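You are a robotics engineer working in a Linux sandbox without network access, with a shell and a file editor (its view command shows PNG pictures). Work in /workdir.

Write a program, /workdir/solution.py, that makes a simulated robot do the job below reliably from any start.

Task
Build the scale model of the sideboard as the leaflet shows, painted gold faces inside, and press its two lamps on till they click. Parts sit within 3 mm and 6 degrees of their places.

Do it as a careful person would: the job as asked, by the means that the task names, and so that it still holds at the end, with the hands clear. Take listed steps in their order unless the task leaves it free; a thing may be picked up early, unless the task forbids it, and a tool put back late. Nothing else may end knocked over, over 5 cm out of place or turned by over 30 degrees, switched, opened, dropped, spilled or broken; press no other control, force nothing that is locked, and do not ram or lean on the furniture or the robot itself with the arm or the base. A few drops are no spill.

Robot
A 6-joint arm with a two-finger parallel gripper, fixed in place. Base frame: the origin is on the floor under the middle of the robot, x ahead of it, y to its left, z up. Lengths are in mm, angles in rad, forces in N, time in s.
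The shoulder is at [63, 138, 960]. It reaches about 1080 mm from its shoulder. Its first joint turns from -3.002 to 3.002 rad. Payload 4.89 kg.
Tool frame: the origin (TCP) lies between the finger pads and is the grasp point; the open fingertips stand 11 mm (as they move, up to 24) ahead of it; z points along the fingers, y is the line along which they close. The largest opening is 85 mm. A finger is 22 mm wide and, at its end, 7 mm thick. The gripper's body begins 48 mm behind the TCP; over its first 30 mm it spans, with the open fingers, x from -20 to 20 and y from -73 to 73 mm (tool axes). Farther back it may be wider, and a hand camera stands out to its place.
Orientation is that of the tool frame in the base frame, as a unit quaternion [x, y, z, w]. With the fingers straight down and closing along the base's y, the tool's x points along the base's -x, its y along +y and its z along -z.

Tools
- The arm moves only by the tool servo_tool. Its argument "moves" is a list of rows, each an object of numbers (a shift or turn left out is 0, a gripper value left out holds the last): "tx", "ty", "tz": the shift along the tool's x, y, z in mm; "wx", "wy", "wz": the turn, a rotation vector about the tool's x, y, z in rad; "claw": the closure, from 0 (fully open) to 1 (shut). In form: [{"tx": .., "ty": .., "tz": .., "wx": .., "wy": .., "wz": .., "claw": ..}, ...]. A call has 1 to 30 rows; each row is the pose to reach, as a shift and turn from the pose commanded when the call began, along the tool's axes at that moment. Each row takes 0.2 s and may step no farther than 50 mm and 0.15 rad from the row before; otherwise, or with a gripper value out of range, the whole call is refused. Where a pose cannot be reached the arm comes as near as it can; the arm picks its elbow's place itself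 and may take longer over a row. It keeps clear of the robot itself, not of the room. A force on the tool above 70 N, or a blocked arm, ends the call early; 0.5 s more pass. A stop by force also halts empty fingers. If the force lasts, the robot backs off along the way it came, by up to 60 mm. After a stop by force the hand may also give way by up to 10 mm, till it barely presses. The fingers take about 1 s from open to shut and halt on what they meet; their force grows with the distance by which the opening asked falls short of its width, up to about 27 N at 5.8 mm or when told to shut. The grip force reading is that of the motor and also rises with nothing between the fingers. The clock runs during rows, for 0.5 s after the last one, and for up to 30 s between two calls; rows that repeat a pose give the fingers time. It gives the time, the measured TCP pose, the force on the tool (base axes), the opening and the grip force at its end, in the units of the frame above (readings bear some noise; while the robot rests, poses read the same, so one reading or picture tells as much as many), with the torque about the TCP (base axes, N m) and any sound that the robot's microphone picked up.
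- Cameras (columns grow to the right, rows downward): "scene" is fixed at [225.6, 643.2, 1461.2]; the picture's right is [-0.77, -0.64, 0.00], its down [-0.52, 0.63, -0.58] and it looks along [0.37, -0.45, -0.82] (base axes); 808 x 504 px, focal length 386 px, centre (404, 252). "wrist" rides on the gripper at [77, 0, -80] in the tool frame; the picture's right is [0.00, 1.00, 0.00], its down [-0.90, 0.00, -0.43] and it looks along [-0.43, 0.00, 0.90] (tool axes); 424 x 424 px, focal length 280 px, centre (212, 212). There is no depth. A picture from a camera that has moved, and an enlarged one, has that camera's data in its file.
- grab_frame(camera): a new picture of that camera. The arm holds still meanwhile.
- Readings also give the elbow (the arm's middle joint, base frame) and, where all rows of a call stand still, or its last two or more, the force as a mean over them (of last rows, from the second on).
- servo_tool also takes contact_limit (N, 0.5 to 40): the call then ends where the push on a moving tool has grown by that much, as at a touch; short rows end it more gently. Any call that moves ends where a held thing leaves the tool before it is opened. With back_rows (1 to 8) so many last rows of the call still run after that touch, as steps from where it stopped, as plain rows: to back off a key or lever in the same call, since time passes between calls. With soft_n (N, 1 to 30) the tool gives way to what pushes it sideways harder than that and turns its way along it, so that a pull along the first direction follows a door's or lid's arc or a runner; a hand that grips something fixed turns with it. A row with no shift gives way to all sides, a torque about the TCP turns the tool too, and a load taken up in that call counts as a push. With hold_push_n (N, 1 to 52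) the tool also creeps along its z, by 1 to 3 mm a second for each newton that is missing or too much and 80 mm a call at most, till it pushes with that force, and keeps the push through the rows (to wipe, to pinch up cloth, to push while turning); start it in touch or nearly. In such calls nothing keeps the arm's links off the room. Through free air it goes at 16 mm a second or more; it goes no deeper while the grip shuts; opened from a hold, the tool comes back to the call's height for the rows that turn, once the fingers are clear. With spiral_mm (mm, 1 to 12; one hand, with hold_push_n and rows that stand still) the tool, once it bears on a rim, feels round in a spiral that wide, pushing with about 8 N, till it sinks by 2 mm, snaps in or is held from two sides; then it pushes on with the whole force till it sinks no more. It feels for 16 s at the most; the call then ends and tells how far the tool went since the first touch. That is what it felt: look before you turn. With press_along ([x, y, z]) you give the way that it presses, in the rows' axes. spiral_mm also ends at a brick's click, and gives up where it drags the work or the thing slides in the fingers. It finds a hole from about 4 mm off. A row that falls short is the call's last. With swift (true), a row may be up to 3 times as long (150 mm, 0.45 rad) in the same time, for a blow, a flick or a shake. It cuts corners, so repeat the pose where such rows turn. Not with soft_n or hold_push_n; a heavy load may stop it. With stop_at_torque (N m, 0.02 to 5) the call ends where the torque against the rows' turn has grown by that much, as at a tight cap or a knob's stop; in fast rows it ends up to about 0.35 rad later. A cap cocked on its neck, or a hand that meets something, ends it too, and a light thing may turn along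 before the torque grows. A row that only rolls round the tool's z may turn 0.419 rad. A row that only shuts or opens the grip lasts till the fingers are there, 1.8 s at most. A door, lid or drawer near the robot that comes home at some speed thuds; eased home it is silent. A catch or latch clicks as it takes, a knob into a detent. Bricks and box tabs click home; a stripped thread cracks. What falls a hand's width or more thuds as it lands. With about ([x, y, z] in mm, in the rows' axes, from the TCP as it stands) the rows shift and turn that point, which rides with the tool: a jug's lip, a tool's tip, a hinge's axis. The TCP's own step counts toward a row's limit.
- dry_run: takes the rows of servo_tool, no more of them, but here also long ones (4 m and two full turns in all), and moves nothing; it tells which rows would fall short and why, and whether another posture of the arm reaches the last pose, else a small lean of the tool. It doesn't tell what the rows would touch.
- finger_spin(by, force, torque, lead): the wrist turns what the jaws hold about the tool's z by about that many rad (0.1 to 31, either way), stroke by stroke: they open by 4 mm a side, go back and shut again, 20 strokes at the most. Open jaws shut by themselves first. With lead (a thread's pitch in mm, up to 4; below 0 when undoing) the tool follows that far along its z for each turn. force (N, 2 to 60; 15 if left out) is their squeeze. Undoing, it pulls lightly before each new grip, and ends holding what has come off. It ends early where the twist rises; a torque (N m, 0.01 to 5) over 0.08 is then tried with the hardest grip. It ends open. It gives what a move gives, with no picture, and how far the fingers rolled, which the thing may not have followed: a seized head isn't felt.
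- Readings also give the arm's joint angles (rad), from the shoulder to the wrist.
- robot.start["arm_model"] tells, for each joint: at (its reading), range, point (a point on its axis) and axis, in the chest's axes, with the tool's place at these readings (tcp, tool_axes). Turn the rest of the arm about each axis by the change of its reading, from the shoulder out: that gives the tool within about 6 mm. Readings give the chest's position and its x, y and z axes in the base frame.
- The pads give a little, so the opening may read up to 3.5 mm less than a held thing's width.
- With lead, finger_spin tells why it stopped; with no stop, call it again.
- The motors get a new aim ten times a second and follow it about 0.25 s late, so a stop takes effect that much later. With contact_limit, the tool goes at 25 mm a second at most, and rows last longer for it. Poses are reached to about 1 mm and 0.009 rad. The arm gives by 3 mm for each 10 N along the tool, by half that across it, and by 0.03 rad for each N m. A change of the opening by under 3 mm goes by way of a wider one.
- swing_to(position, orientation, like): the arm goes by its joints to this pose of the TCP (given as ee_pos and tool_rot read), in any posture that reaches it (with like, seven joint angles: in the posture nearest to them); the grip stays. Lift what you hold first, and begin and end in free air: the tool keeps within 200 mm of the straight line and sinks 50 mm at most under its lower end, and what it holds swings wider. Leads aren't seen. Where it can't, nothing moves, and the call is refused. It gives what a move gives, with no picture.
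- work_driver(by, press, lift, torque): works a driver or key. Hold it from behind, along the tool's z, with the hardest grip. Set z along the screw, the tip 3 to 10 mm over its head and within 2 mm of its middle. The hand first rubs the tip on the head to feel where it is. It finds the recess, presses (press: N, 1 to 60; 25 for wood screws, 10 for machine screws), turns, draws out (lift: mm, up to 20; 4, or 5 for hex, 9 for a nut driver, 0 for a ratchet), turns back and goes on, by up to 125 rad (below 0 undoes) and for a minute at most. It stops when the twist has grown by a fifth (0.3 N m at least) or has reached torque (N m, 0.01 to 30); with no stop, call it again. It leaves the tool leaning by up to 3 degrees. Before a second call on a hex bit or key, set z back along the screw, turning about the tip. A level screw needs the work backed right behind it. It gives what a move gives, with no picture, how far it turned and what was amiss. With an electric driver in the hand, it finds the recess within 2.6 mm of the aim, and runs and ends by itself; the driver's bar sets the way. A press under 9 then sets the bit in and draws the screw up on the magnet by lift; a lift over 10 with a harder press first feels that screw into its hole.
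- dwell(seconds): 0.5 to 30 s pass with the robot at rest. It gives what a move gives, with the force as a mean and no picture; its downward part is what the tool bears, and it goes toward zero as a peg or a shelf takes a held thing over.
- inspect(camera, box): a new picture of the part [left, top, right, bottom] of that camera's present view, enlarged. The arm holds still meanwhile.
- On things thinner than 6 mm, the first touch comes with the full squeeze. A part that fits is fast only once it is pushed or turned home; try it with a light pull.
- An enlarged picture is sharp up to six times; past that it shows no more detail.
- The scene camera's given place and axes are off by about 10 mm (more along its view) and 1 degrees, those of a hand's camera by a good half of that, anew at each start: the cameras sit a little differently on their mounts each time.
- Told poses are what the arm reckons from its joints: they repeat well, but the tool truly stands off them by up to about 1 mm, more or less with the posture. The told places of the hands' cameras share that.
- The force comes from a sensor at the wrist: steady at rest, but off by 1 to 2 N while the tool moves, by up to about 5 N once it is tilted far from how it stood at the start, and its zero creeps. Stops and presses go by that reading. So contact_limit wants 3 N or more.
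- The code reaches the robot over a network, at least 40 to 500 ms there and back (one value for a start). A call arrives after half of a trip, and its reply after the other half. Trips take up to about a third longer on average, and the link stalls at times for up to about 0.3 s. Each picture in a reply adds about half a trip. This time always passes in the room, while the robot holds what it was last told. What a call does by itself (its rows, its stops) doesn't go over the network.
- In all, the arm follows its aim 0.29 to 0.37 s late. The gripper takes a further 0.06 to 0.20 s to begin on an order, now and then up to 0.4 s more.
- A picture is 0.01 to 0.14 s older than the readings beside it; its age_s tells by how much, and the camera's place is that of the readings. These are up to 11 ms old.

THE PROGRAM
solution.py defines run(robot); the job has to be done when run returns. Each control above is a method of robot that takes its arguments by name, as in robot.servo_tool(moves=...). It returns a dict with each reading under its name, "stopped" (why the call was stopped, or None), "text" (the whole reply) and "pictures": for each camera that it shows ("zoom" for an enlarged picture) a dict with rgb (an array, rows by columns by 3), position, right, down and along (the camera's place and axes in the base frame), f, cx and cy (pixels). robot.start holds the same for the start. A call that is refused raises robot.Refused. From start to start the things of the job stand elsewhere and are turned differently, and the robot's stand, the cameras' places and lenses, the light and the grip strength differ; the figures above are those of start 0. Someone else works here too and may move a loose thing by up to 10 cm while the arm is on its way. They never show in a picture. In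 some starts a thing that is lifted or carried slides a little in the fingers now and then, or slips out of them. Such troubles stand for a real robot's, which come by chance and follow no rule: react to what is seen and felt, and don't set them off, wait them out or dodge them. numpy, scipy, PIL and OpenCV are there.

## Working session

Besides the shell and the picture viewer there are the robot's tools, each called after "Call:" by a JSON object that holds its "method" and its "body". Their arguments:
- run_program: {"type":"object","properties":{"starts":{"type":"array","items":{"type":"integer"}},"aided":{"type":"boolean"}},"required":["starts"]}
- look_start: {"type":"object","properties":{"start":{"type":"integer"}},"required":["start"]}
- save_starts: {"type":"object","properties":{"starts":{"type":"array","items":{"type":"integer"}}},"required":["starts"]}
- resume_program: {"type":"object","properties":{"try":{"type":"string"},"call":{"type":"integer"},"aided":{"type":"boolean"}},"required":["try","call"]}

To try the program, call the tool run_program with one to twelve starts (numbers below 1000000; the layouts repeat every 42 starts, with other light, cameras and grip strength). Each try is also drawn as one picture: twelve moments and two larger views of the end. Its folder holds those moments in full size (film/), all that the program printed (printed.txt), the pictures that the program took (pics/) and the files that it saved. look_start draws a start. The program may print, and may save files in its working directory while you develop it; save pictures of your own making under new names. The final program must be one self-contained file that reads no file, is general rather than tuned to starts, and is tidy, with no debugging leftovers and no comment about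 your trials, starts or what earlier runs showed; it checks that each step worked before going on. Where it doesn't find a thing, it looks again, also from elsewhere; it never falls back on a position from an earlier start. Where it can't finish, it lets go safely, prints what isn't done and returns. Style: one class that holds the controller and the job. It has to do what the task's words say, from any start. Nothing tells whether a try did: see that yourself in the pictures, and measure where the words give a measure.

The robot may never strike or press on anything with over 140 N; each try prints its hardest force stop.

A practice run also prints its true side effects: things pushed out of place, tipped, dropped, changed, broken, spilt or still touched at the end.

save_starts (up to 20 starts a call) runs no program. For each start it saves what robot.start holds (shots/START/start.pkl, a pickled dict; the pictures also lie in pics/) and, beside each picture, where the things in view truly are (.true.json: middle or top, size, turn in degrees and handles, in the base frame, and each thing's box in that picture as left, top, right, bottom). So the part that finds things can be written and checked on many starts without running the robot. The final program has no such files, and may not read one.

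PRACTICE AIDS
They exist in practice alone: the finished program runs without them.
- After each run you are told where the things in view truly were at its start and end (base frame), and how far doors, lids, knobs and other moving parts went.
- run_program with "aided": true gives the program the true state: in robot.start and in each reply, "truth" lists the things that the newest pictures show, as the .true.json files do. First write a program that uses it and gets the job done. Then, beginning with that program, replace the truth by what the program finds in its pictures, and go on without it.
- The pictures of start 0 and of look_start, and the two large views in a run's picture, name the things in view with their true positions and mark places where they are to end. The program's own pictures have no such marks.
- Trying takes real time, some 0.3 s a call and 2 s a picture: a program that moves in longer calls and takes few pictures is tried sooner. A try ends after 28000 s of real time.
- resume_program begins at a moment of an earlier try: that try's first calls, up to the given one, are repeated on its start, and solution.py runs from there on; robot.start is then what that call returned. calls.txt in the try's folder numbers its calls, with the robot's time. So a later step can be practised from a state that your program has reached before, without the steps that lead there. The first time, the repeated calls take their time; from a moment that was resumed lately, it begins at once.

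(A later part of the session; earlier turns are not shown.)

```bash
cd /workdir && cat src/f_job.py
```

```text
    # ------------------------------------------------------------------ finding a part again

    def study(self, part):
        """Looks closely from two sides at where a part is thought to be; tells whether it is there."""
        views, target = [], self.middle(part)
        distance = 170 + SHAPES[part.kind][0][1][0]
        tilt = 45 if part.kind in PANELS and part.pose[2, 2] > 0.7 else 25
        for swing in (-50, 50):
            self.go_to_see(target, distance, apply(turn(Z, swing), self.base.pose[:3, 1]), tilt, part)
            views.append(self.shoot(self.around(part, 25)))
        part.sure = self.identify(part, views, self.spread(part.kind, False)) > 0.45
        return part.sure

    def locate(self, part):
        """Finds a part: where it was last seen, then round there, then all over the bench."""
        origin, kind, last = self.base.pose, part.kind, part.pose
        rounds = [[apply(origin, [x, y, 0]) for x in xs] for y, xs in ((-40, (-320, 0, 280)), (190, (250, 0, -250)))]
        if last[2, 3] > 0:
            if self.study(part):
                return
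            rounds.insert(0, [np.r_[last[:2, 3], origin[2, 3]]])
        for places in rounds:
            views = []
            for place in places:
                self.go_to_see(place, 340, tilt=5, floor=200)
                views.append(self.shoot())
            grid = self.grid_round(np.mean(places, axis=0), 100 + 160 * len(places), 4)
            part.kind, part.pose = kind, last
            if self.search(part, views, grid, self.spread(kind, False), 4) > 0.2 and self.study(part):
                return
        part.kind, part.pose = kind, last
        raise Trouble(f"the {kind} is not to be found")

    # ------------------------------------------------------------------ planning a move

    def room(self, part, pose, hold, entries=()):
        """The least room for the hand that grips a part at this pose, opens there and comes by these entries."""
        tool = pose @ hold.pose
        opened = [tool @ shift(z=-STAND_OFF * share) for share in (1, 0.6, 0.3, 0)]
        shut = [tool, shift(z=35) @ tool] + [pose @ entry @ hold.pose for entry in entries]
        points, margins = self.hand_cloud(hold.width)
        if (apply(tool, points)[:, 2] - margins).min() < self.bench.pose[2, 3] + 0.5 or self.reach_margin(*opened, *shut) < 0:
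            return -np.inf
        boxes, least = self.boxes_of(self.others(part, self.bench)), np.inf
        if part.kind == "top" and entries:
            shut = shut[1:]
        for tools, width in ((opened, hold.width + SPARE_WIDTH), (shut, hold.width)):
            for probe in tools:
                least = min(least, self.clearance(probe, self.hand_cloud(width), boxes))
                if least < 0.5:
                    return -np.inf
        return least

    def usable_holds(self, part, pose):
        """The holds that can take a part from this pose, each with the room that it has."""
        rooms = [(hold, self.room(part, pose, hold)) for hold in holds(part.kind) if (pose @ hold.pose)[2, 2] < -0.45]
        return [(hold, room) for hold, room in rooms if room > 0]

    def best_move(self, part, usable, targets):
        """The best pair of a hold and a target, each target being (things, pose from the first, entries)."""
        best, best_worth = None, -np.inf
        for (hold, room), target in itertools.product(usable, targets):
            things, place, entries = target
            pose = things[0].pose @ place
            tools = part.pose @ hold.pose, pose @ hold.pose
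            if min(room, 6) - hold.cost <= best_worth or tools[1][2, 2] > -0.3:
                continue
            strain = 6 * max(0, 0.3 - self.reach_margin(*tools)) + 0.3 * abs(self.joints_for(tools[1])[5])
            if min(room, 6) - hold.cost - strain > best_worth:
                worth = min(room, 6, self.room(part, pose, hold, entries)) - hold.cost - strain
                if worth > best_worth:
                    best, best_worth = (hold, target), worth
        return best

    def stands(self, part):
        """Places where a panel can be stood upright to get a new grip on it."""
        free = [(rack, slot) for rack, slot in self.slots if part.kind in DOORS and rack.kind == "door rack"
                and all(np.linalg.norm(other.pose[:3, 3] - slot[:3, 3]) > 25 for other in self.others(part, rack))]
        return [([rack], inv(rack.pose) @ slot @ turn(Z, spin), [shift(z=TAB + 5)]) for rack, slot in free for spin in (0, 180)]

    def rests(self, part):
        """Places on the bare bench where a part can be laid down, the roomiest and nearest first."""
        spots, skin = np.array(self.bare_spots), self.skin(SHAPES[part.kind], 6)
        boxes = self.boxes_of(self.others(part, self.bench))
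        room = self.distance(spots + 10 * Z, boxes, 110.0)
        order = np.argsort(0.1 * np.linalg.norm(spots - self.base.pose[:3, 3], axis=1) - room)
        rest = np.eye(4) if part.pose[2, 2] > 0.7 and part.kind not in PANELS else part.pose.copy()
        rest[:3, 3] = 0
        rest = shift(*-apply(rest, SHAPES[part.kind][0][0][:3, 3]) * [1, 1, 0]) @ rest
        rest = shift(z=-apply(rest, skin)[:, 2].min()) @ rest
        for spot, yaw in itertools.product(spots[order[:60:4]], range(0, 360, 30)):
            pose = shift(*spot) @ turn(Z, yaw) @ rest
            if self.distance(apply(pose, skin), boxes).min() > 20:
                yield [self.bench], inv(self.bench.pose) @ pose, [inv(pose) @ shift(z=12) @ pose]

    def plan(self, part, seat):
        """How to get a part to its seat: straight there, or first to a place that allows a better grip."""
        seats = [(self.built, seat @ turn(Z, spin), ENTRIES[part.kind]) for spin in SPINS.get(part.kind, (0,))]
        usable = [(self.hold, 6)] if self.held else self.usable_holds(part, part.pose)
        move = self.best_move(part, usable, seats) or self.best_move(part, usable, self.stands(part))
        if move or not usable:
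            return move
        for target in self.rests(part):
            move = self.best_move(part, usable, [target])
            laid = self.bench.pose @ target[1]
            if move and self.best_move(part, self.usable_holds(part, laid), seats + self.stands(part)):
                return move
        return None

    # ------------------------------------------------------------------ taking and placing

    def confirm(self, part, spread):
        """Measures a part from where the hand stands, and makes sure that it has not been moved."""
        seen_at, view = part.pose, self.shoot(self.around(part, 15))
        spin = 0.1 if part.kind == "lamp" else 0.7 * spread
        if self.fit([part], [view], (spread, spread, 0.05, 0.05, 0.05, spin)) * self.likeness(part, [view]) ** 0.3 < 0.35:
            part.pose, part.sure = seen_at, False
            raise Trouble(f"the {part.kind} is no longer where it was")

    def take(self, part, hold):
        """Goes over a part, looks whether it is still there, grips it and lifts it."""
        width, near = hold.width + SPARE_WIDTH, shift(z=-STAND_OFF)
        over = next(pose for pose in (shift(z=z) @ part.pose @ hold.pose @ near for z in (70, 45, 20, 0))
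                    if self.reach_margin(pose) >= 0)
        self.travel(over, width)
        self.confirm(part, 6)
        if self.feel(part.pose @ hold.pose @ near, 5):
            part.sure = False
            raise Trouble(f"something is in the way to the {part.kind}")
        self.confirm(part, 2)
        goal = part.pose @ hold.pose
        self.feel(goal, 5)
        if np.linalg.norm(self.tool[:3, 3] - goal[:3, 3]) < 3.5:
            self.set_width(0)
        if abs(self.width - hold.width) > 3:
            part.sure = False
            self.let_go(hold)
            raise Trouble(f"the fingers missed the {part.kind}")
        view = self.shoot(self.around(part, 15))
        self.held, self.hold, part.taken_from = part, hold, part.pose
        self.square_grasp(inv(self.tool) @ part.pose)
        self.measure_grasp(view, (2, 0.05, 0.05))
        if self.feel(shift(z=35) @ self.tool, 15):
            raise Trouble(f"the {part.kind} is caught")

    def square_grasp(self, grasp):
        """Sets the held part's pose in the tool frame, squarely between the pads."""
        twist = to_twist(grasp @ self.hold.pose) * [1, 0, 1, 0, 1, 0]
        self.grasp = from_twist(twist) @ inv(self.hold.pose)
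        self.set_tool(self.tool)

    def measure_grasp(self, view, slack):
        """Fits the held part, which may have slid across and along the upright and turned between the pads."""
        about = frame(self.tool[:3, 3], np.cross(self.tool[:3, 1], Z), Z)
        score = self.fit([self.held], [view], (slack[0], 0.3, slack[1], 0.05, slack[2], 0.05), about, 3200)
        self.square_grasp(inv(self.tool) @ self.held.pose)
        return score

    def watch_grasp(self, slip):
        """Looks how the held part sits now. A panel seen edge on shows little but how far it slid down."""
        part = self.held
        edge_on = part.kind in PANELS and self.hold.width < 10
        window = self.around(part, 15)
        if part.kind == "back panel" and edge_on:
            window = apply(self.tool, [(45, 0, -10), (95, 0, -10)])
        self.measure_grasp(self.shoot(window), (0.05, slip, 0.05) if edge_on else (slip, slip, 1.5 * slip))

    def aim(self, pose):
        """Brings the held part to a pose as exactly as the arm can; tells whether the way was free."""
        for _ in range(3):
            if self.feel(pose @ inv(self.grasp), 5):
                return False
            self.watch_grasp(5)
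            if (np.abs((inv(pose) @ self.held.pose)[:3, 3]) < [0.6, 0.6, 2]).all():
                break
        return True

    def let_go(self, hold):
        self.held = None
        self.set_width(hold.width + SPARE_WIDTH)
        self.feel(self.tool @ shift(z=-STAND_OFF), 12)

    def push_down(self, force, **options):
        self.send([self.tool] * 6, hold_push_n=force, press_along=list(map(float, -self.tool[2, :3])), **options)

    def push_home(self, part, goal, hole):
        """Lowers the held part till it bears; on the rim of a hole it feels round. Tells whether it is in."""
        def height():
            return part.pose[2, 3] - goal[2, 3]

        self.snapped = False
        self.feel(shift(z=-height() - 5) @ self.tool, 6)
        if part.kind == "lamp":
            for force, options in ((12, {"spiral_mm": 3.5} if height() > 4 else {}), (22, {})):
                if not self.snapped:
                    self.push_down(force, **options)
            return self.snapped
        if hole and height() > (7 if part.kind == "top" else 2.5):
            self.push_down(10, spiral_mm=3.5)
        return height() < 7

    def put(self, part, target):
        """Carries the held part to a target, feels it in and lets go."""
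        things, place, entries = target
        self.travel(shift(z=30) @ things[0].pose @ place @ entries[0] @ inv(self.grasp))
        self.watch_grasp(14)
        if things is self.built:
            self.follow_base(self.shoot())
        for aside in ((0, 0), (1, 0), (-1, 0), (0, -1)):
            goal = things[0].pose @ place @ shift(*aside)
            if not self.aim(goal @ entries[0]):
                raise Trouble(f"something is in the way of the {part.kind}")
            path = [self.tool]
            for entry in entries[1:]:
                path.append(goal @ entry @ inv(self.grasp))
                if not self.aim(goal @ entry) if entry is entries[-1] else self.feel(path[-1], 6):
                    break
            else:
                if self.push_home(part, goal, part.kind != "shelf" and things[0] is not self.bench):
                    return self.let_go(self.hold)
            for pose in reversed(path):
                self.feel(pose, 15)
        raise Trouble(f"the {part.kind} does not go in")

    def follow_base(self, view):
        """Lets each good sight of the base draw the model's pose towards it."""
        before = self.base.pose
        score = self.fit([self.base], [view], (4, 4, 0.05, 0.01, 0.01, 1))
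        move = to_twist(inv(before) @ self.base.pose)
        self.base.pose, after = before, before @ from_twist(0.4 * move * (score > 0.58))
        for thing in self.built:
            thing.pose = after @ inv(before) @ thing.pose

    def is_seated(self, part, seat):
        """Looks at a part on the model; tells whether it sits in its place."""
        heading = apply(turn(Z, 55 * (part.kind in ("divider", "end panel"))), self.base.pose[:3, 1])
        self.go_to_see(self.middle(part), 170 + SHAPES[part.kind][0][1][0], heading, 42, part)
        view = self.shoot(self.around(part, 25))
        self.follow_base(view)
        goal = part.pose = self.base.pose @ seat
        part.sure = self.fit([part], [view], (1.5, 1.5, 8, 3, 3, 0.1 if part.kind == "lamp" else 2), tries=3200) > 0.4
        error = to_twist(inv(goal) @ part.pose)
        near = np.linalg.norm(error[:3]) < 2.4 and np.degrees(np.linalg.norm(error[3:])) < 4
        return part.sure and (near or part.kind == "lamp")

    # ------------------------------------------------------------------ the job

    def mount(self, kind, seat):
        """One step of the leaflet."""
        loose = [part for part in self.of_kind(kind) if all(part is not done for done in self.built)]
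        part = min(loose, key=lambda part: np.linalg.norm(part.pose[:3, 3] - apply(self.base.pose, seat[:3, 3])))
        for _ in range(5):
            try:
                if not self.held and not part.sure:
                    self.locate(part)
                move = self.plan(part, seat)
                if move is None:
                    part.sure = False
                    raise Trouble(f"no way to grip the {kind}")
                hold, target = move
                if not self.held:
                    self.take(part, hold)
                self.put(part, target)
                if target[0] is not self.built:
                    part.sure = False
                elif self.is_seated(part, target[1]):
                    self.built.append(part)
                    return
            except Trouble as trouble:
                print(f"{trouble}; trying again")
                self.feel(shift(z=30) @ self.tool, 15)
        raise Trouble(f"the {kind} could not be put in its place")

    def run(self):
        try:
            self.survey()
            for kind, seat in STEPS:
                self.mount(kind, seat)
            print("The sideboard is built.")
        except Trouble as trouble:
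            print(f"Stopped: {trouble}. Not done:", ", ".join(kind for kind, _ in STEPS[max(len(self.built) - 1, 0):]))


def run(robot):
    SideboardBuilder(robot).run()
```

```bash
cd /workdir && cat dev/h_dbg.py dev/off.py dev/h_res.py dev/mkres.py dev/build.py dev/mont.py
```

```text
import pickle,time,traceback
np.set_printoptions(precision=1,suppress=True,linewidth=170)
B=SideboardBuilder
import builtins,re
DET=open('detail.txt','w')
def det(*a):
    t=re.sub(r' +',' ',' '.join(map(str,a)).replace('np.float64','').replace('array','').replace('[ ','[').replace(' ]',']')); DET.write(t+'\n'); DET.flush(); return t
def print(*a,**k): builtins.print(det(*a)[:170] if not QUIET[0] else det(*a))
def _ov(b,view,things,label):
    S=2;im=cv2.resize(np.clip(view.rgb[...,::-1],0,255).astype(np.uint8),None,fx=S,fy=S,interpolation=cv2.INTER_CUBIC)
    for t in things:
        if t.kind=='bench': continue
        _,px,_=b.seen_edges(view,t)
        for x,y in (px+0.5)*S-0.5: cv2.circle(im,(int(x*16),int(y*16)),14,(255,0,255) if t is things[0] else (255,255,0),-1,cv2.LINE_AA,4)
    cv2.putText(im,label,(4,24),cv2.FONT_HERSHEY_SIMPLEX,0.8,(0,255,255),2,cv2.LINE_AA); return im
def tw(T): t=to_twist(T); t[3:]=np.degrees(t[3:]); return t
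def state(b): return dict(things=[(t.kind,t.pose.copy(),getattr(t,'sure',0)) for t in b.things],mount=b.mount_error,white=dict(b.white),tool=b.tool,grasp=b.grasp,hold=b.hold,bias=b.reading_bias,
    held=[i for i,t in enumerate(b.things) if t is b.held],built=[[i for i,t in enumerate(b.things) if t is q][0] for q in b.built],slots=[(r.kind,s) for r,s in b.slots],bare=b.bare_spots,call=NC[0])
TRUTH=[[]]; QUIET=[0]; NC=[0]; LOG=[]; NV=[0]
class Rob:
    def __init__(s,r): s._r=r; s.start=r.start; s.Refused=r.Refused
    def __getattr__(s,n):
        f=getattr(s._r,n)
        def g(**k):
            NC[0]+=1; r=f(**k); tr=r.get('truth'); TRUTH[0]=(tr.get('things',[]) if isinstance(tr,dict) else tr) if tr else TRUTH[0]
            if n=='servo_tool' and not QUIET[0] and (r['stopped'] and 'as much as was asked' not in r['stopped'] or r.get('heard')): det(f'    #{NC[0]} {str(r["stopped"])[17:100]} w={r["width"]}',r.get('heard',''))
            return r
        return g
_shoot=B.shoot
def shoot(b,*a,**k):
    v=_shoot(b,*a,**k); NV[0]+=1; v.n=NV[0]; b.last=v
    LOG.append(dict(n=v.n,view=SimpleNamespace(rgb=v.rgb.astype(np.uint8),told=v.told,camera=v.camera,width=v.width,f=v.f,centre=v.centre),state=state(b),truth=TRUTH[0])); return v
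B.shoot=shoot
def snap(b,name,first=None):
    th=([first] if first else [])+b.others(first); cv2.imwrite(f'v{b.last.n:03}_{name.replace(" ","")}.jpg',_ov(b,b.last,th,f'{b.last.n} {name}'))
def rel(b,t): T=inv(b.base.pose)@t.pose; return np.r_[T[:3,3],np.degrees(np.arctan2(T[1,0],T[0,0])),np.degrees(np.arccos(np.clip(T[2,2],-1,1)))]
def wrap(name,after):
    f=getattr(B,name)
    def g(b,*a,**k):
        pre=(b.base.pose.copy() if b.base else None); r=f(b,*a,**k); after(b,r,pre,*a); return r
    setattr(B,name,g)
_fit=B.fit
def fit(b,things,views,*a,**k):
    r=_fit(b,things,views,*a,**k); b.scores=(getattr(b,'scores',[])+[round(r,2)])[-2:]
    if traceback.extract_stack()[-2].name=='confirm': det(f'  pre v{b.last.n} {r:.2f}',rel(b,things[0])); snap(b,'pre '+things[0].kind,things[0])
    return r
B.fit=fit
wrap('survey',lambda b,r,pre:(det('mount',tw(b.mount_error),'base',b.base.pose[:3,3],len(b.bare_spots)),[det(' ',t.kind,rel(b,t),t.sure) for t in b.things[2:] if t.kind not in RACKS]))
wrap('read_rack',lambda b,r,pre,rack:snap(b,rack.kind))
wrap('study',lambda b,r,pre,p:(print(f'  study v{b.last.n} {p.kind} {r} {b.scores}',rel(b,p),terr(b,p)),snap(b,'study '+p.kind,p)))
NAME={'divider':'divider','end panel':'end panel','back panel':'long','left door':'left-hand','right door':'right-hand','shelf':'shelf','top':'top','lamp':'lamp'}
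MID={'divider':(0,0,26),'end panel':(0,2.5,26),'back panel':(0,0,26),'left door':(0,-1,26),'right door':(0,-1,26),'shelf':(0,0,2.5),'top':(0,0,1.5),'lamp':(0,0,44)}
def terr(b,p):
    c=apply(p.pose,MID[p.kind]); ts=[t for t in TRUTH[0] if NAME[p.kind] in t['name']]
    if not ts: return ''
    t=min(ts,key=lambda t:np.linalg.norm(np.array(t['centre'])-c))
    return f"true-est {p.pose[:3,:3].T@(np.array(t['centre'])-c)} tilt {t.get('tilt')}/{np.degrees(np.arccos(min(1,p.pose[2,2]))):.0f}"
wrap('measure_grasp',lambda b,r,pre,v,sl:(det(f'  grasp v{b.last.n} #{NC[0]} {r:.2f}',tw(b.grasp@b.hold.pose)[[0,2,4]],terr(b,b.held)),snap(b,'aim '+b.held.kind,b.held)))
wrap('push_home',lambda b,r,pre,p,g,h:(det if r else print)(f'  home {p.kind} #{NC[0]} {r}',tw(inv(g)@p.pose)))
wrap('is_seated',lambda b,r,pre,p,seat:((det if r else print)(f'  seated {p.kind} v{b.last.n} {r} {b.scores}',tw(inv(b.base.pose@seat)@p.pose),terr(b,p),'t',b.reading['t']),snap(b,'check '+p.kind,p)))
wrap('plan',lambda b,r,pre,p,seat:det(f'{p.kind} #{NC[0]}',None if r is None else (r[0].width,tw(r[0].pose)[:3],(p.pose@r[0].pose)[2,2].round(2),round(r[0].cost,1),r[1][0][0].kind)))
wrap('follow_base',lambda b,r,pre,v:det(f'  base v{b.last.n} {b.scores[-1]}',tw(inv(pre)@b.base.pose)[[0,1,5]]/0.4))
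_send=B.send
def send(b,*a,**k):
    p=b.held
    if p: t0=p.taken_from; z0=b.tool[:3,3].copy(); tz=(t0@inv(b.grasp))[:3,3]
    try: return _send(b,*a,**k)
    except Trouble as e:
        if p: print(f'  LOST #{NC[0]} at',b.tool[:3,3]-tz,'call began',z0-tz)
        raise
B.send=send
_ident=B.identify
def identify(b,thing,views,spread,variants=None):
    res=[]; _l=b.likeness
    def lk(t,v): x=_l(t,v); res.append((b.scores[-1],round(x,2))); return x
    b.likeness=lk; r=_ident(b,thing,views,spread,variants); del b.likeness
    if variants is None: det('   id',thing.kind,*res)
    return r
B.identify=identify
def judge(b):
    r=b.robot.grab_frame(camera='scene')
    if not TRUTH[0] or not b.base: return
    base=[t for t in TRUTH[0] if 'base' in t['name']]
    if not base: return print('JUDGE no base')
    T=shift(*base[0]['centre'][:2],740)@turn(Z,base[0]['yaw']); out=[]
    for k,seat in STEPS:
        c=apply(T@seat,MID[k]); ts=[t for t in TRUTH[0] if NAME[k] in t['name']]
        t=min(ts,key=lambda t:np.linalg.norm(np.array(t['centre'])-c)) if ts else None
        out.append('%.1f'%np.linalg.norm(np.array(t['centre'])-c) if t else '?')
    print('JUDGE',*out)
def unplain(o):
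    if isinstance(o,tuple) and len(o)==2 and isinstance(o[0],str) and o[0]=='nd': return np.array(o[1])
    if isinstance(o,tuple) and len(o)==2 and isinstance(o[0],str) and o[0]=='ns': return SimpleNamespace(**unplain(o[1]))
    if isinstance(o,dict): return {k:unplain(v) for k,v in o.items()}
    if isinstance(o,(list,tuple)): return type(o)(unplain(v) for v in o)
    return o
def restore(rob):
    st=unplain(RES); w=dict(st['wrist']); w['rgb']=np.zeros(w['rgb'],np.uint8)
    rob.start=dict(rob.start); rob.start['pictures']=dict(wrist=w); b=B(rob)
    b.things=[]
    for k,p,s in st['things']: b.add(k,p).sure=s
    b.bench=b.things[0]; b.base=b.things[1]; b.mount_error=st['mount']; b.white=st['white']; b.tool=b.measured=st['tool']; b.grasp=st['grasp']; b.hold=st['hold']; b.reading_bias=st['bias']
    b.held=b.things[st['held'][0]] if st['held'] else None; b.built=[b.things[i] for i in st['built']]; b.slots=[(b.of_kind(k)[0],s) for k,s in st['slots']]; b.bare_spots=st['bare']
    NC[0]=st['call']; NV[0]=st['n']; B.survey=lambda b:None
    return b
def run(robot):
    rob=Rob(robot); b=restore(rob) if 'RES' in globals() else B(rob); t=time.process_time()
    try: globals().get('experiment',B.run)(b)
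    except Exception: builtins.print(traceback.format_exc()[-700:])
    judge(b); print('t',b.reading['t'],'cpu',round(time.process_time()-t),'calls',NC[0],'pics',NV[0])
    pickle.dump(dict(log=LOG,start=rob.start,end=state(b)),open('log.pkl','wb'))
import sys,pickle,numpy as np,cv2
sys.path.insert(0,'/workdir/dev')
from prog import *
np.set_printoptions(precision=1,suppress=True,linewidth=170)
def tw(T): t=to_twist(T); t[3:]=np.degrees(t[3:]); return t
_c={}
def load(run):
    if run not in _c: _c.clear(); _c[run]=pickle.load(open(f'/workdir/runs/{run}/log.pkl','rb'))
    return _c[run]
def view(run,n):
    l=[l for l in load(run)['log'] if l['n']==n][0]; v=SimpleNamespace(**vars(l['view'])); v.rgb=v.rgb.astype(np.float32); return v
def at(run,n):
    d=load(run); l=[l for l in d['log'] if l['n']==n][0]; st=l['state']
    b=SideboardBuilder(SimpleNamespace(start=d['start'])); b.things=[]
    for k,p,s in st['things']: b.add(k,p).sure=s
    b.bench=b.things[0]; b.base=b.things[1] if len(b.things)>1 else None; b.mount_error=st['mount']; b.white=st['white']; b.tool=st['tool']; b.grasp=st['grasp']; b.hold=st['hold']; b.width=l['view'].width
    b.held=b.things[st['held'][0]] if st['held'] else None; b.built=[b.things[i] for i in st['built']]; b.slots=[(b.of_kind(k)[0],s) for k,s in st['slots']]; b.bare_spots=st['bare']
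    b.truth=l.get('truth')
    return b,view(run,n)
def ov(b,view,things,label='',S=2):
    im=cv2.resize(np.clip(view.rgb[...,::-1],0,255).astype(np.uint8),None,fx=S,fy=S,interpolation=cv2.INTER_CUBIC)
    for t in things:
        if t.kind=='bench': continue
        _,px,_=b.seen_edges(view,t)
        for x,y in (px+0.5)*S-0.5: cv2.circle(im,(int(x*16),int(y*16)),14,(255,0,255) if t is things[0] else (255,255,0),-1,cv2.LINE_AA,4)
    cv2.putText(im,label,(4,24),cv2.FONT_HERSHEY_SIMPLEX,0.8,(0,255,255),2,cv2.LINE_AA); return im
import base64,zlib,pickle
RES=pickle.loads(zlib.decompress(base64.b64decode(b'eJylm3k8lFsfwAmFijaVkBa6pUISonoecjtlQkjULRpMRpYRY8++lrHMmLTQqk1atN9KHiRb3JR2Kd26Wq9JXKHkPc/MmPTpHeed9/r445i+53e+59d5fuc8J8XI7qibJ8X/iuTOZA1l0r38PAO5G2Bbzo3m507nsob4eZA/w2+AfRSgQEpKXINGcqJPxXf4kfu5A548PfqxVcJKMdxPHWi0JO62ZC5L1o0aSOPSZfuNW3JLS5Qd6mDjcLiHrcxvoPhKyluz8KMYwOO/KVqnjljEH4Eg/9gmLV/QYaTtQlD8QMOn5JJ3D8CjHA32SOt+4nPFFcvmqZt3VoEl97TeyG/WcQMYr6+vr7dV9/82HuZDo27yoTEHSpdOrLh+7SZsRD94OkOmFRABQXMdJnSfhYN4RHbPN8GF0tG8KeNvP4VcSV1+gp0mIKJc/K1ZHl4AT2QmyxSMVhNwG5md07t0nwAsdoWlCbVXipQ+O4rS4Q/jzf66zFnri6TSCh4MRsCUAKq79w+5fnUvcsYYMtdOThv19ACmdsNmd+Ct+wCPTDXVd42W78+1k83DKha/wyO7rHWA0NJOc9W9PgPqMM7ua9IxEXAzR4X3Dlu3BWDSxwse+XZM5Oe688iJoZCboX/qzzk7JNUeHkin+Wya4sagBngMFN87101u0mFSXOmRAYUDh55a5CLfywL4tmh9neLz//SLK12vPrOQ38E3XL4SYPOI9M/N8ksAztg+ZJJx3t98DlugwmoxT7EBxCi5EzMyZNh88ZdGOQVQfMqZD4U9cyQVl6f5efyU7v0X8qbsOgcbB5M7Gu2DAWFkeOX9C6UbAGdZvHPC6w8LrQ8mdze3XeZ3KP+4VBtgGk4JeWohcJUELa2uHVvVK7A2fKltFa++F2DaCtRx9i37+NZNdzZ+IJf27RezqjwkXiVu0Pgn7aP+X6WHr4SNPTU2IVV2gFDJrNF4o8wGeNLz0JkqrbOE2ntqVn0+MpzfoSeL+hBmM9JqTE+8FsDjZBX1Loy+z+eWfGiNieLE2ABs0usbemEO2XztXs2hrlB7Gm/N9MW/SqztQ9vEnEKu8IHa2VGfF08KgI0T3krf/G0BEVl5b+3LqxkAj7WoM8kO718jJ66sWjW3ieyg73ksPQ5y1dTgNpMSgMecn7nwr5IeQSFp/1Aa2mPTBrBE5U177ug/I7XZGkbebwCeUlL4cu2aKEm0U6C2YoCXJ/1n77xfKFI0Hrlm38lPU/sMiGDVCq37LhtgjYjdt9LNw1zovU8+pjhcHnKHTkkbxlsBIj7V1T2+fRzAQ58pz6TuvSfgPL9+aO6t6IPeh1r0IrRVSO/Yri+KkdC7tLLDrs9CQm/6ogGyaTHHsoiDsHE+Qj/R3hwQIawyWuvM+QBPUF1T8W1lolD2/NF3oavICpI22YUKlAERO7ZWu64UVuGIi09WTDQrFnAuKUduG7Q5ACzBfd8c/EUTKcv1Vb/yBMqWGShYvPldUlnLAbIFL9R52vNhg9s34pn/fkBEO58vqd4YCxdowb7G4xuGCGV3rBkt++EQ2SH1WfrT15AbP/S6TkcM3FoSd79pUJ8ieP5GrxhXw4mCW1DSmMLO2+ZUUjZJ74v3EChb/uqUXDhb0hWhQFYNf6ofzef7giBauJX3ru3ohjonnfzGT9wKCP9fX/+uNbIdLmTjtdKFm+8ItU9a7WQX55EdTLcYOaZCL9rdV1e3ToMc73mh1BN3gTbT/O6hPxTC4IJg9yyfmbeD1A4Yxl2vCrWLDTs3y8pJmuN1A3J8Mas0o9w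eSqRmPZ5FlAPCjqu84NK6EFgsCINZ+SsKBRItqbHlPVsSyQ7p+xtbYY79KwwtDDeUw9VbO13TmPqngPN9vv/lzptwx6TuPR03yescKfu34ZchE6DslSWUf5wzJX7q+DXupyQXsizuYxTYyJx0yNmVBrD4igK/1zZwB0jYabj5xPlnQu/MnDu6W9rIDi6aqxfD8GFq7re4NasBHh2XW8rN3yDgPE5vs+/d7A3/Dh4duNPQWkV6BzfMNnKG3sT+OzETQyX1luNvhQMLRc6L3Rve7IaNI2s4rg5HAbb2ZJtVZmw2LBQeYzPeOf8pXBdHpHafO1RBdric0th2ERYKaxVnadkz8Nnb25iodEF4OIl+ssnrd5lPAAu+tuDSuK4IUvmAlfrpSXBTZbnO+xJkJem62DJAtmRsA1s+CjZiOp7OatAEmPt0r55zWUfhs5fzqdzoVoRQNub9xb5UsmqXqD15EZsDCI9VvJG5RbmwGrOvjWywjxVw3q9KU7cGw8KjmUDNiecuIGXbG17Tf4Wy29ozC6LNJM2vDJPhPzC719sd8HVnYCNekbFeJxYu0MtLAz3JXS++26A09LirUDheI8p2aBLZoZNhPCIKEI7XnzXp0hfDYmFL2Kpc3SNYEBvVTyzYU1QNMMaS8iG+fbmk8IdCVk0YwLdfkV0wVvGxpMKyPlTfgcZwF52wJbcHFLtdj6vXqYNKNtGvzhfuj4fHhoK81saJIwUbGefoVr8vJ+v4HV6c6rQCmNHQtFO+py/DmU2aduaMsbCewN57F+9ygqeUoemzKlRcyA7fujWzquA+/Uvz1GVmtyRdDykDn7cbC8/tqSYfKJ+J45zmAsK+gJ3UIOsO64QSvT3Nc6IwvZkujxtPa5AdSjeWWirCv/krDiO8394EePii+Oz6RFsBt3n2mI7iF+MBsW7G++ys7l2k7KcD7cM1AZ66QKeZUbZA0vQO8/AK9vKgBQwsEkfGeVfqSJNPUrgzr20HIJIm9+lampwi301yP7nhhFA6p810/E24GbbkTV46ebkSwLIeTrWglwO4Jsw15N6VVwnWROhNpe1aJjCxO5788c8M/zIo3fulU3P+KLISaxtZ7GyUUJrGkvNlBPkxf1gVjUaNs2GRD6qm5UxrpQKC5uzpeFqpBhAfNYfVZ8ouEzgHnYq7GNY1nuwQEnwxAE4y4cKsHvzYRoD9OWxqw8E2wWESo1XVb3vbWw+IhJMPV3bSS8gOaZddg/JBiSJmpPqqVFUSZ5ZcCN2LSeNGkq0Ar0ChOcCyH8QI4GtGo/hwEjeQJctkMAYW7ffqrZ9jVc4B4vmjdYdvvqUDrLKqpsu8wwdWwO4LFsbZBoK5PR8dtcmcOxJg70ufpitHFcKoXUu6RtrBo1L4VEXTUR/TBNyt7Df66TaysDZ5YjJmyvCky8O8p19vvADwtGdTDLwu3pZsbp4B1MCBT2jrfNqB/b9MBkS93hKMcRzAEc3d+2rreADXPay8tS/YReBRnxlZmjU0GxCtb5rAcmL89/hF+wSfCLgah8PWU0wsAXbSOKnIM+wB9LWcytE3hO9vqz+58QyUXCTylaUzfDzI+4NALnm3IBfi5cGkcwG+TMCwZP0ZP7yqt5q1y81UsOz35QKi+sJFixmvngFcusUpoFbuoXA68xu2z/Pe0T+dsQArSNONOlXHAsRLvTU3thymCqeT+/ikhfM/3+0I3sqvBuFS0QB3XBh0yTRptGTTcWfA9QSwLsFnQeRHbl7UQOESI57rXBulhsNOTWWxTb/VwsYd6Szr06FSglzQfMhrFMoYKkvOLcjLh0neqVCkKWMpwykjKMoUJcpIyjCKAkWRIk8ZBZ+7QB8Gk38PQ1cfsIlcHXvW3GEFbCQrftz21gUQtqWX725h3YUv2E7OduGN6sKCkTxiTJf0IrLDqBUWSyoBsbbBTeG3Y5ZwIVeGpyq80BdwZnuz232TYMXekKhadjwqmnz4vtLf3INHweQjfn40JXdJMpTE/cE1e3nasyOO5PtS60f7vgOAsKyylJ5QUAtPZG0s567Ntv3vSzwbo0hyY8xeVtg2PxcQDltacgoiDKDD13m7TvpdFXALy7QSdNySAeao0s0t8zDlbx+q742YkDs67O3Lsux/4Zq8cLnxowOwcaXlQnkzAQjzWkcZRoMjLLBD8ykP5m0Xul5p+TuuEic7GFfaps2Hp9E9Puc6VijBAvvNfLpt9GUBZ/Jp3ZFpqm4As78UefvsIYzvGt5amUTm9Za+hRPzX7jWHqP7xk+DDeaSFVNvPAcEWGSqynGrh8dyVZWiSP/ZQlcmNqx8cyrZ4SjjkOkEQFhdvvvX7l3wpJv0Ujum4VGzgBudyvz4adVogNkVpKzZrx3Ad61ga3BJ13zTuvAJErrOGZjX+I3rnte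RicuxS7o/BhCryy6OX0+Frwbb2+lfpvivEZ6Cr+Q21VqT6zU5QavmHnyF12m2YIYuOAzwkNdWZomr6gXc8uDh0/sWr4dpV6s8Y2Nylu/666UVt6DrwTqN9+eIf+HKv0QJga78a5WzP9ymPF/08sl5Wv+tS/nHpVr8Dt3Nbb//cJtyZ2pHW7mAE1yiHASE4Fold+BtSt7t5oMj3/zfrkRLlVR7zwEL6BDaWZ9pDJ+tcdumVkwemQk3ll1nl3Li3YVrILQTZ9M5/A4cmVr4VmRlWa8Qpf8U4AG7m9XOVAueGcJyGeNGn95KQOAtUu2mieP4rnYPJ0wnXf9Qzhgm0Ts9dDUc4LrP7NvEWy2wcejDrWr16/Ad7K1a9p2nsA4kNV7emcJtEuY1T2o9ixlBdpibO4HRADCv09MY3sfhMxgnTySuXdsl4IzrdEKwY/AMFHgs/5dZTzNJ19eXYxRWk65jHzmZVUrmSiOvjANo/FLLL+R46jP+vTDA8XxuvUJI5veb3SRhrce39yOrVtfQZa9V/RckFY2w0EgaGknpR5zFItvQyHY0kopGWGgkDY2ko5EMCVw26tAMh2x4NZiLeCQdjWSgkUyG3IybSZP/JxcPtIt4JAONiFwGQXhIRORCR7uIR0QugyA8JMJGRxG5+KBdBkF4SISNjsJGR+Ggo3DQUUQz8lfh/wvWYDMSj7DRUdjoKBx0FA46imhGAegZiUfY6ChsdBQOOgoHHUU0IyZ6RuIRNjoKGx2Fg47CQUcRzSgYPSPxCBsdhY2OwkFH4aCjiIpHKHrSgyA8JMJGR2Gjo3DQUTjoKKICH47Oi3hElJdBEB4SYaOjsNFROOgoHHQU0T69FZ068UgGGhGlbhCEh0TY6ChsdBQOOgoHHUV0IotCZ1c8ko5GMtCIKLuDIDwkwkZHYaOjcNBROOgoouzGKO62ltoZNlh2xSPpaCQDjYiyOwjCQyJsdBQ2OgoHHYWDjiLKSyw6L+IRUV4GQXhIhI2OwkZH4aCjcNBRIorG5YyfGApf0sUijNBZRnP0PwI8USyypT+KeMS7P0oSeiDxiGgg8UggGvHsHygZrSseYaARka54JBCNuPcPlIKekXjEG40w0IhoRuKRQDQi0t2G1hWPMNCISFc8EohGRC7b0S7iEZGLeCQQjYgGSkUPJB4JRCNBaEQ0EAs9kHgkCI2ESDBQGnog8UgIGglDIxFoJBKNREswo3T0jMQjYWgkAo1EopFoNBLTvwmLR2LRSBwaEeUlA50X8UgEGolEI9FoRJQX8UgsGolDI6K8ZMqtPBpDKRosL+KRCDQSiUai0YgoL+KRWDQSh0bi0cj31CWiUycWiUAjkWgkGo18T51YJBaNxKGR+EEQGkvWnerjw7VeJN3/Kx+R3JkseX9GoBfTi+HXHyM4ahP5Bef+23zyCx5uLfmf0MjfrOD/5qwQxXA367tt+V+//18EzDmLWbQ5qodEZT0YIf1BsQ/PD2N/VWsAwl6uSDrPTw9gjTtih2o16fGDUn0Yfp79qPAPAOaQr6PvaEAFhLAziUpv4sLNMIY/GmuIeyj8abPop7ABP8lRPWmugVyA7S8Orrqw0JklE+DpxrU+Lg2/KTLJ3CCWtB+X4hGk+x80Yprw')))
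# usage: mkres.py rundir viewnumber  -> dev/h_res.py (restores the builder's state at that picture)
import sys,pickle,base64,zlib
d=pickle.load(open(f'/workdir/runs/{sys.argv[1]}/log.pkl','rb'))
st=[l for l in d['log'] if l['n']==int(sys.argv[2])][0]['state']
p=d['start']['pictures']['wrist'] if 'wrist' in d['start']['pictures'] else d['wrist0']
import numpy as np
def plain(o):
    if isinstance(o,np.ndarray): return ('nd',o.tolist())
    if isinstance(o,np.generic): return o.item()
    if isinstance(o,dict): return {k:plain(v) for k,v in o.items()}
    if isinstance(o,list): return [plain(v) for v in o]
    if isinstance(o,tuple): return tuple(plain(v) for v in o)
    if type(o).__name__=='SimpleNamespace': return ('ns',plain(vars(o)))
    return o
st['wrist']={k:(v if k!='rgb' else v.shape) for k,v in p.items()}; st['n']=int(sys.argv[2])
open('/workdir/dev/h_res.py','w').write('import base64,zlib,pickle\nRES=pickle.loads(zlib.decompress(base64.b64decode(%r)))\n'%base64.b64encode(zlib.compress(pickle.dumps(plain(st)))))
print('call',st['call'],'held',st['held'],'built',st['built'])
import sys,glob
src=''.join(open(f).read() for f in sorted(glob.glob('/workdir/src/*.py')))
open('/workdir/dev/prog.py','w').write(src)
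for f in sys.argv[1:]: src+='\n\n'+open(f).read()
open('/workdir/solution.py','w').write(src)
import sys,cv2,numpy as np
def mont(files,cols,out,scale=1.0):
    ims=[cv2.imread(f) if isinstance(f,str) else f for f in files]
    ims=[cv2.resize(i,None,fx=scale,fy=scale,interpolation=cv2.INTER_AREA if scale<1 else cv2.INTER_CUBIC) for i in ims]
    h=max(i.shape[0] for i in ims); w=max(i.shape[1] for i in ims)
    rows=(len(ims)+cols-1)//cols
    M=np.zeros((rows*h,cols*w,3),np.uint8)
    for k,i in enumerate(ims):
        M[k//cols*h:k//cols*h+i.shape[0],k%cols*w:k%cols*w+i.shape[1]]=i
    cv2.imwrite(out,M)
if __name__=='__main__':
    mont(sys.argv[4:],int(sys.argv[2]),sys.argv[1],float(sys.argv[3]))
```

```bash
cd /workdir && ls runs/020_start3 | head -5; ls runs/020_start3/film; cat runs/020_start3/detail.txt | sed -n 15,200p | cut -c1-170
```

```text
calls.txt
detail.txt
film
film.png
log.pkl
00_0s.png
01_26s.png
02_63s.png
03_97s.png
04_129s.png
05_163s.png
06_238s.png
07_296s.png
08_371s.png
09_459s.png
10_599s.png
11_677s.png
 end panel [230.2 83. 15.8 89.4 0.1] True
 end panel [350.6 82.3 15.8 -89.4 0.2] True
 back panel [ 0.7 130.2 15.7 -179.9 0.1] True
 shelf [335. -42.6 13.8 -90.4 0.2] True
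 shelf [239.8 -41.3 14.5 -92. 0.3] True
 top [ -6.3 -160.9 9.1 0.6 0.4] False
 lamp [-254.7 -108.9 0.5 44.6 0.3] True
 lamp [-223.2 158.7 -0.2 -81.4 0.6] True
 divider [232.9 208. 11.5 75.2 98.] False
 id divider (0.73, 1.0) (0.54, 0.5)
 study v18 divider True [0.73, 0.54] [234.3 208.9 11.3 74. 98.1] true-est [-0.4 -0.4 -1.] tilt 98/98
divider #41 ((49.0), ([0. , 18.5, 41.1]), (-0.99), 4.2, 'bench')
 pre v19 0.70 [233.9 208.6 11.3 74. 98.1]
 pre v20 0.67 [233.9 208.8 11.3 74.2 98.1]
 grasp v21 #48 0.61 [-0.4 0.1 -0.2] true-est [0.2 -0.1 0.3] tilt 97/98
 grasp v22 #51 0.66 [-2. 1. 3.8] true-est [-0.3 0.8 -0.1] tilt 94/95
 grasp v23 #53 0.67 [-2. 1.2 3.6] true-est [-1. 0.8 0.3] tilt 97/98
 home divider #54 True [0.2 -0.3 0.1 -0.4 -0.2 -0.1]
 id divider (0.75, 1.0) (0.54, 0.5)
 study v25 divider True [0.75, 0.54] [-343.4 276.7 11.4 74.4 98.2] true-est [-1. -0.4 -0.4] tilt 98/98
divider #62 ((49.0), ([0., 19., 35.]), (-0.84), 4.2, 'base')
 pre v26 0.67 [-343.2 276.8 11.4 74.5 98.2]
 pre v27 0.65 [-343.5 276.8 11.4 74.4 98.2]
 grasp v28 #69 0.59 [-0.3 -0.1 0.1] true-est [-0.1 -0.3 -0.] tilt 98/98
 grasp v29 #73 0.55 [-0.6 1.6 3.3] true-est [0. 0.1 0.3] tilt 3/3
 base v30 0.77 [-0.3 0.2 -0.1]
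 grasp v31 #76 0.59 [-0.6 1.5 3.] true-est [0.6 -0.6 0.9] tilt 1/1
 home divider #77 True [-0.8 -0.3 0.5 0.4 0.2 -0.3]
 base v32 0.9 [0.2 -0. 0.1]
 seated divider v32 True [0.9, 0.71] [-0.5 -0.3 -0.7 0.4 -0.1 0.4] true-est [0.7 -0.5 1.1] tilt 0/0 t 180.7
end panel #82 (5, ([0. , 0. , 64.4]), (-1.0), 0.0, 'base')
 pre v33 0.78 [230.7 83.1 15.8 89.7 0.1]
 pre v34 0.76 [230.3 82.9 15.8 89.5 0.1]
 grasp v35 #91 0.60 [-0.2 0.7 -0.1] true-est [0.3 0.9 0.6] tilt 0/0
 grasp v36 #96 0.69 [-0.2 0.6 -0.1] true-est [0.7 -0.4 1.4] tilt 0/0
 base v37 0.9 [-0.1 1.2 -0.]
 grasp v38 #99 0.62 [-0.2 0.6 -0.1] true-est [1. -0.4 1.3] tilt 0/0
 home end panel #101 True [-3.1 -1.6 -2.2 0.7 -0.4 -0.4]
 base v39 0.84 [0.1 0.6 0.]
 seated end panel v39 True [0.84, 0.73] [-0.4 -0.5 -0.7 0.6 -0.3 0.4] true-est [0.6 -0.3 1.] tilt 0/1 t 245.4
end panel #105 (5, ([0. , 0. , 64.4]), (-1.0), 0.0, 'base')
 pre v40 0.80 [350.7 81. 15.8 -89.8 0.2]
 pre v41 0.74 [350.8 80.9 15.8 -89.9 0.2]
 grasp v42 #114 0.66 [-0.2 -0.1 0.3] true-est [-0.1 -1.2 0.6] tilt 0/0
 grasp v43 #119 0.55 [-0.2 -0.2 0.3] true-est [-0.7 0.1 1.2] tilt 0/0
 base v44 0.81 [-0.3 -1.9 0.1]
 grasp v45 #122 0.52 [-0.2 -0.2 0.3] true-est [-1.4 0.5 1.] tilt 0/0
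 home end panel #123 True [-0.2 0.2 -0.5 0.2 -0.1 -0.1]
 base v46 0.89 [-0.1 -1.3 0.]
 seated end panel v46 True [0.89, 0.8] [-0.3 0.8 -1.1 -0.1 -0.1 0.2] true-est [-0.3 -0.2 1.5] tilt 0/0 t 291.2
shelf #127 (45, ([0., 0., 16.]), (-1.0), -3.0, 'base')
 pre v47 0.63 [239.6 -41.1 14.5 -91.7 0.3]
 pre v48 0.65 [239.6 -40.5 14.5 -91.7 0.3]
 grasp v49 #136 0.74 [-0.8 0.2 0.2] true-est [-1.1 -0.9 0.4] tilt 0/0
 grasp v50 #140 0.85 [-0.8 0.1 0.3] true-est [-0.9 -0.1 0.9] tilt 18/18
 base v51 0.68 [0.2 1.1 -0.1]
 grasp v52 #143 0.83 [-0.8 0.1 0.3] true-est [-1.3 -0.7 0.8] tilt 18/18
 grasp v53 #148 0.83 [-0.5 -0.3 0.4] true-est [-0.7 0.1 0.9] tilt 1/0
 home shelf #149 True [0.6 0.7 -0. 0.3 0. 0.1]
 base v54 0.74 [-0.2 0.8 0.]
 seated shelf v54 True [0.74, 0.88] [-0.1 1.1 -1.5 -0. -0.2 0.4] true-est [-0.3 -1. 1.4] tilt 0/0 t 343.4
shelf #154 (45, ([0. , 0. , 22.8]), (-1.0), 0.4, 'base')
 pre v55 0.67 [334.3 -44. 13.8 -90. 0.2]
 pre v56 0.72 [334.4 -43.9 13.8 -90. 0.2]
 grasp v57 #163 0.66 [-0.1 -0. 0.1] true-est [-0.8 -0.2 2.1] tilt 0/0
 #165 : the held thing left the tool; the commanded pose is now the measured one w=0.0 
 LOST #165 at [-114.4 172.3 150.6] call began [0.4 0.3 35.]
the shelf slipped out of the fingers; trying again
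 id shelf (0.1, 0.07)
 study v59 shelf False [0.66, 0.1] [115.6 -0.5 164. -21.6 20.] true-est [139.9 -50.3 -112.9] tilt 170/20
 id shelf (0.73, 1.0)
 study v62 shelf True [0.13, 0.73] [184. -82.7 9.4 -68.6 10.1] true-est [0.4 -0.3 1.7] tilt 170/10
shelf #178 (45, ([0. , 0. , 22.8]), (-0.98), 0.4, 'base')
 pre v63 0.82 [184.7 -83.4 9.4 -68.4 10.1]
 pre v64 0.84 [184.6 -83.4 9.4 -68.4 10.1]
 grasp v65 #187 0.83 [-0.3 0.8 -0.2] true-est [-0.9 -0.2 1.4] tilt 170/10
 #189 the held thing left the tool; the commanded pose is now the measured one w=0.0 
 LOST #189 at [ 1.3 23.4 157.] call began [1.1 -0.1 34.7]
the shelf slipped out of the fingers; trying again
 id shelf (0.19, 0.34)
 study v67 shelf False [0.83, 0.19] [162.1 -68. 158. -58. 16.] true-est [ 8.9 8.6 -148.4] tilt 1/16
 id shelf (0.79, 1.0)
 study v70 shelf True [0.28, 0.79] [191.8 -35.1 15.4 -60.8 2.] true-est [0.2 -0.1 0.5] tilt 1/2
shelf #203 (45, ([0., 0., 16.]), (-1.0), -3.0, 'base')
 pre v71 0.64 [192.7 -35.7 15.4 -60.7 2.]
 pre v72 0.68 [192.6 -35.5 15.4 -60.7 2.]
 grasp v73 #212 0.65 [0.9 0.9 0.3] true-est [-0.1 -1. 0.5] tilt 1/2
 grasp v74 #215 0.75 [0.6 1. 1.] true-est [-1.2 -0.3 1.] tilt 19/19
 base v75 0.68 [0.6 -0.7 -0.1]
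 grasp v76 #218 0.79 [0.6 1.1 1.] true-est [-1.7 -0.6 0.6] tilt 18/18
 grasp v77 #223 0.68 [1.1 -0.3 3.3] true-est [-0.2 -0.1 -0.9] tilt 2/2
 grasp v78 #225 0.69 [1.8 0.6 0.5] true-est [-0.2 -0.4 -0.1] tilt 3/3
 home shelf #226 True [0.1 -0.2 0.4 -0.3 -2.5 -0.]
 base v79 0.75 [-0.4 -0.8 0.1]
 seated shelf v79 True [0.75, 0.9] [0.3 0.6 -1.7 0.2 -0.7 0.4] true-est [-0.2 -0.9 1.6] tilt 0/1 t 500.7
back panel #231 (5, ([42. , 0. , 64.4]), (-1.0), 0.0, 'base')
 pre v80 0.91 [ 1.1 130.9 15.7 -180. 0.1]
 pre v81 0.90 [ 1. 130.9 15.7 180. 0.1]
 grasp v82 #239 0.54 [-0. -0.4 -0.1] true-est [0.9 0.5 0.7] tilt 0/0
 grasp v83 #242 0.35 [-0. -9.5 -0.1] true-est [1. 0.7 -8.3] tilt 0/0
 base v84 0.81 [0.4 0.6 0.]
 grasp v85 #245 0.20 [-0. -10.4 -0.1] true-est [0.4 1.1 -9.1] tilt 0/0
 grasp v86 #247 0.28 [-0. -9.9 -0.1] true-est [0.4 0.7 -8.8] tilt 1/0
 grasp v87 #249 0.19 [-0. -9.8 -0.1] true-est [0.5 0.5 -8.8] tilt 1/0
 grasp v88 #251 0.14 [-0. -10.8 -0.1] true-est [1. -0.4 -9.4] tilt 2/0
 grasp v89 #256 0.23 [-0. -11.3 -0.1] true-est [0.4 0.8 -9.4] tilt 0/0
 grasp v90 #258 0.27 [-0. -11.8 -0.1] true-est [ 1.1 0.5 -10.4] tilt 0/0
 grasp v91 #263 0.23 [-0. -12.1 -0.1] true-est [ 0.9 1. -10.5] tilt 0/0
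 grasp v92 #265 0.23 [-0. -11.5 -0.1] true-est [ 0.8 0.7 -10.2] tilt 0/0
 grasp v93 #270 0.20 [-0. -12.6 -0.1] true-est [ 0.9 0.9 -10.9] tilt 0/1
 grasp v94 #272 0.19 [-0. -12.5 -0.1] true-est [ 0.7 0.9 -11.5] tilt 0/0
 grasp v95 #274 0.18 [-0. -13.3 -0.1] true-est [ 0.9 0.3 -12.] tilt 1/1
 grasp v96 #276 0.17 [-0. -12.9 -0.1] true-est [ 1.1 -0.5 -11.6] tilt 2/1
 grasp v97 #278 0.17 [-0. -11.6 -0.1] true-est [ 0.3 -0.2 -10.2] tilt 2/1
 #280 it sank and bears again, or is held from two sides; the commanded pose is now the w=5.2 
 home back panel #280 True [-2.5 -7.9 -14.3 1.9 1.9 -1.4]
 base v98 0.7 [-0.6 -4.7 1.1]
 seated back panel v98 False [0.7, 0.44] [0. -0.1 -8.8 -0.7 -0.2 -0.2] true-est [-1.9 -10.5 -16.9] tilt 1/1 t 578.3
back panel #285 (5, ([42. , 0. , 64.4]), (-1.0), 0.0, 'base')
 pre v99 0.60 [ 5.9 21.6 43.2 -179.8 0.7]
 pre v100 0.50 [ 6.7 20.8 43.2 179.8 0.7]
 grasp v101 #293 0.45 [-0.1 -0.3 -0.6] true-est [ 5.3 -17.3 -16.9] tilt 1/1
 grasp v102 #296 0.40 [0. -9. -0.6] true-est [-2.5 -2.3 -80.] tilt 1/0
 base v103 0.77 [0.1 -2.3 0.6]
 grasp v104 #299 0.38 [0. -8.8 -0.6] true-est [-2. -3. -41.9] tilt 2/0
 grasp v105 #301 0.35 [0. -6. -0.6] true-est [-1.1 -10.9 -38.9] tilt 1/0
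 grasp v106 #303 0.45 [-0. -3.5 -0.6] true-est [-2.4 -10.9 -39.5] tilt 1/0
 grasp v107 #305 0.40 [-0.1 -0.3 -0.6] true-est [-2.4 -11. -37.9] tilt 1/0
 home back panel #306 True [0.5 -0.3 -4.6 0.2 -0. 0.1]
 base v108 0.73 [-0.6 -1.9 0.4]
 seated back panel v108 False [0.73, 0.37] [0.1 -0.2 -9.4 -1. -0.3 -0.4] true-est [-3.3 -49.6 -57.1] tilt 105/1 t 618.9
 id back panel (0.34, 0.87) (0.43, 0.0)
 study v110 back panel False [0.34, 0.43] [ -2.8 23.2 49.4 -177.1 2.6] true-est [-9.1 -55.8 -60.5] tilt 105/3
 id back panel (0.66, 1.0) (0.66, 0.0) (0.71, 1.0) (0.71, 0.0)
 study v113 back panel True [0.71, 0.71] [ 3.8 52.5 18.4 179. 104.4] true-est [0.9 0.4 -0.1] tilt 105/104
back panel #323 None
no way to grip the back panel; trying again
 id back panel (0.72, 1.0) (0.72, 0.0) (0.67, 1.0) (0.67, 0.0)
 study v115 back panel True [0.67, 0.67] [ 3.4 52.6 18.5 179. 104.3] true-est [0.6 0.3 -0.2] tilt 105/104
back panel #330 None
no way to grip the back panel; trying again
 id back panel (0.68, 1.0) (0.68, 0.0) (0.65, 1.0) (0.65, 0.0)
 study v117 back panel True [0.65, 0.65] [ 3.6 52.7 18.8 179. 104.5] true-est [0.8 0.1 -0.2] tilt 105/105
back panel #337 None
no way to grip the back panel; trying again
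Stopped: the back panel could not be put in its place. Not done: back panel, left door, left door, right door, right door, top, lamp, lamp
JUDGE 6.9 0.7 0.6 29.0 7.0 83.5 188.3 310.2 254.9 366.4 188.1 373.6 224.7
t 676.4 cpu 48 calls 339 pics 117
```

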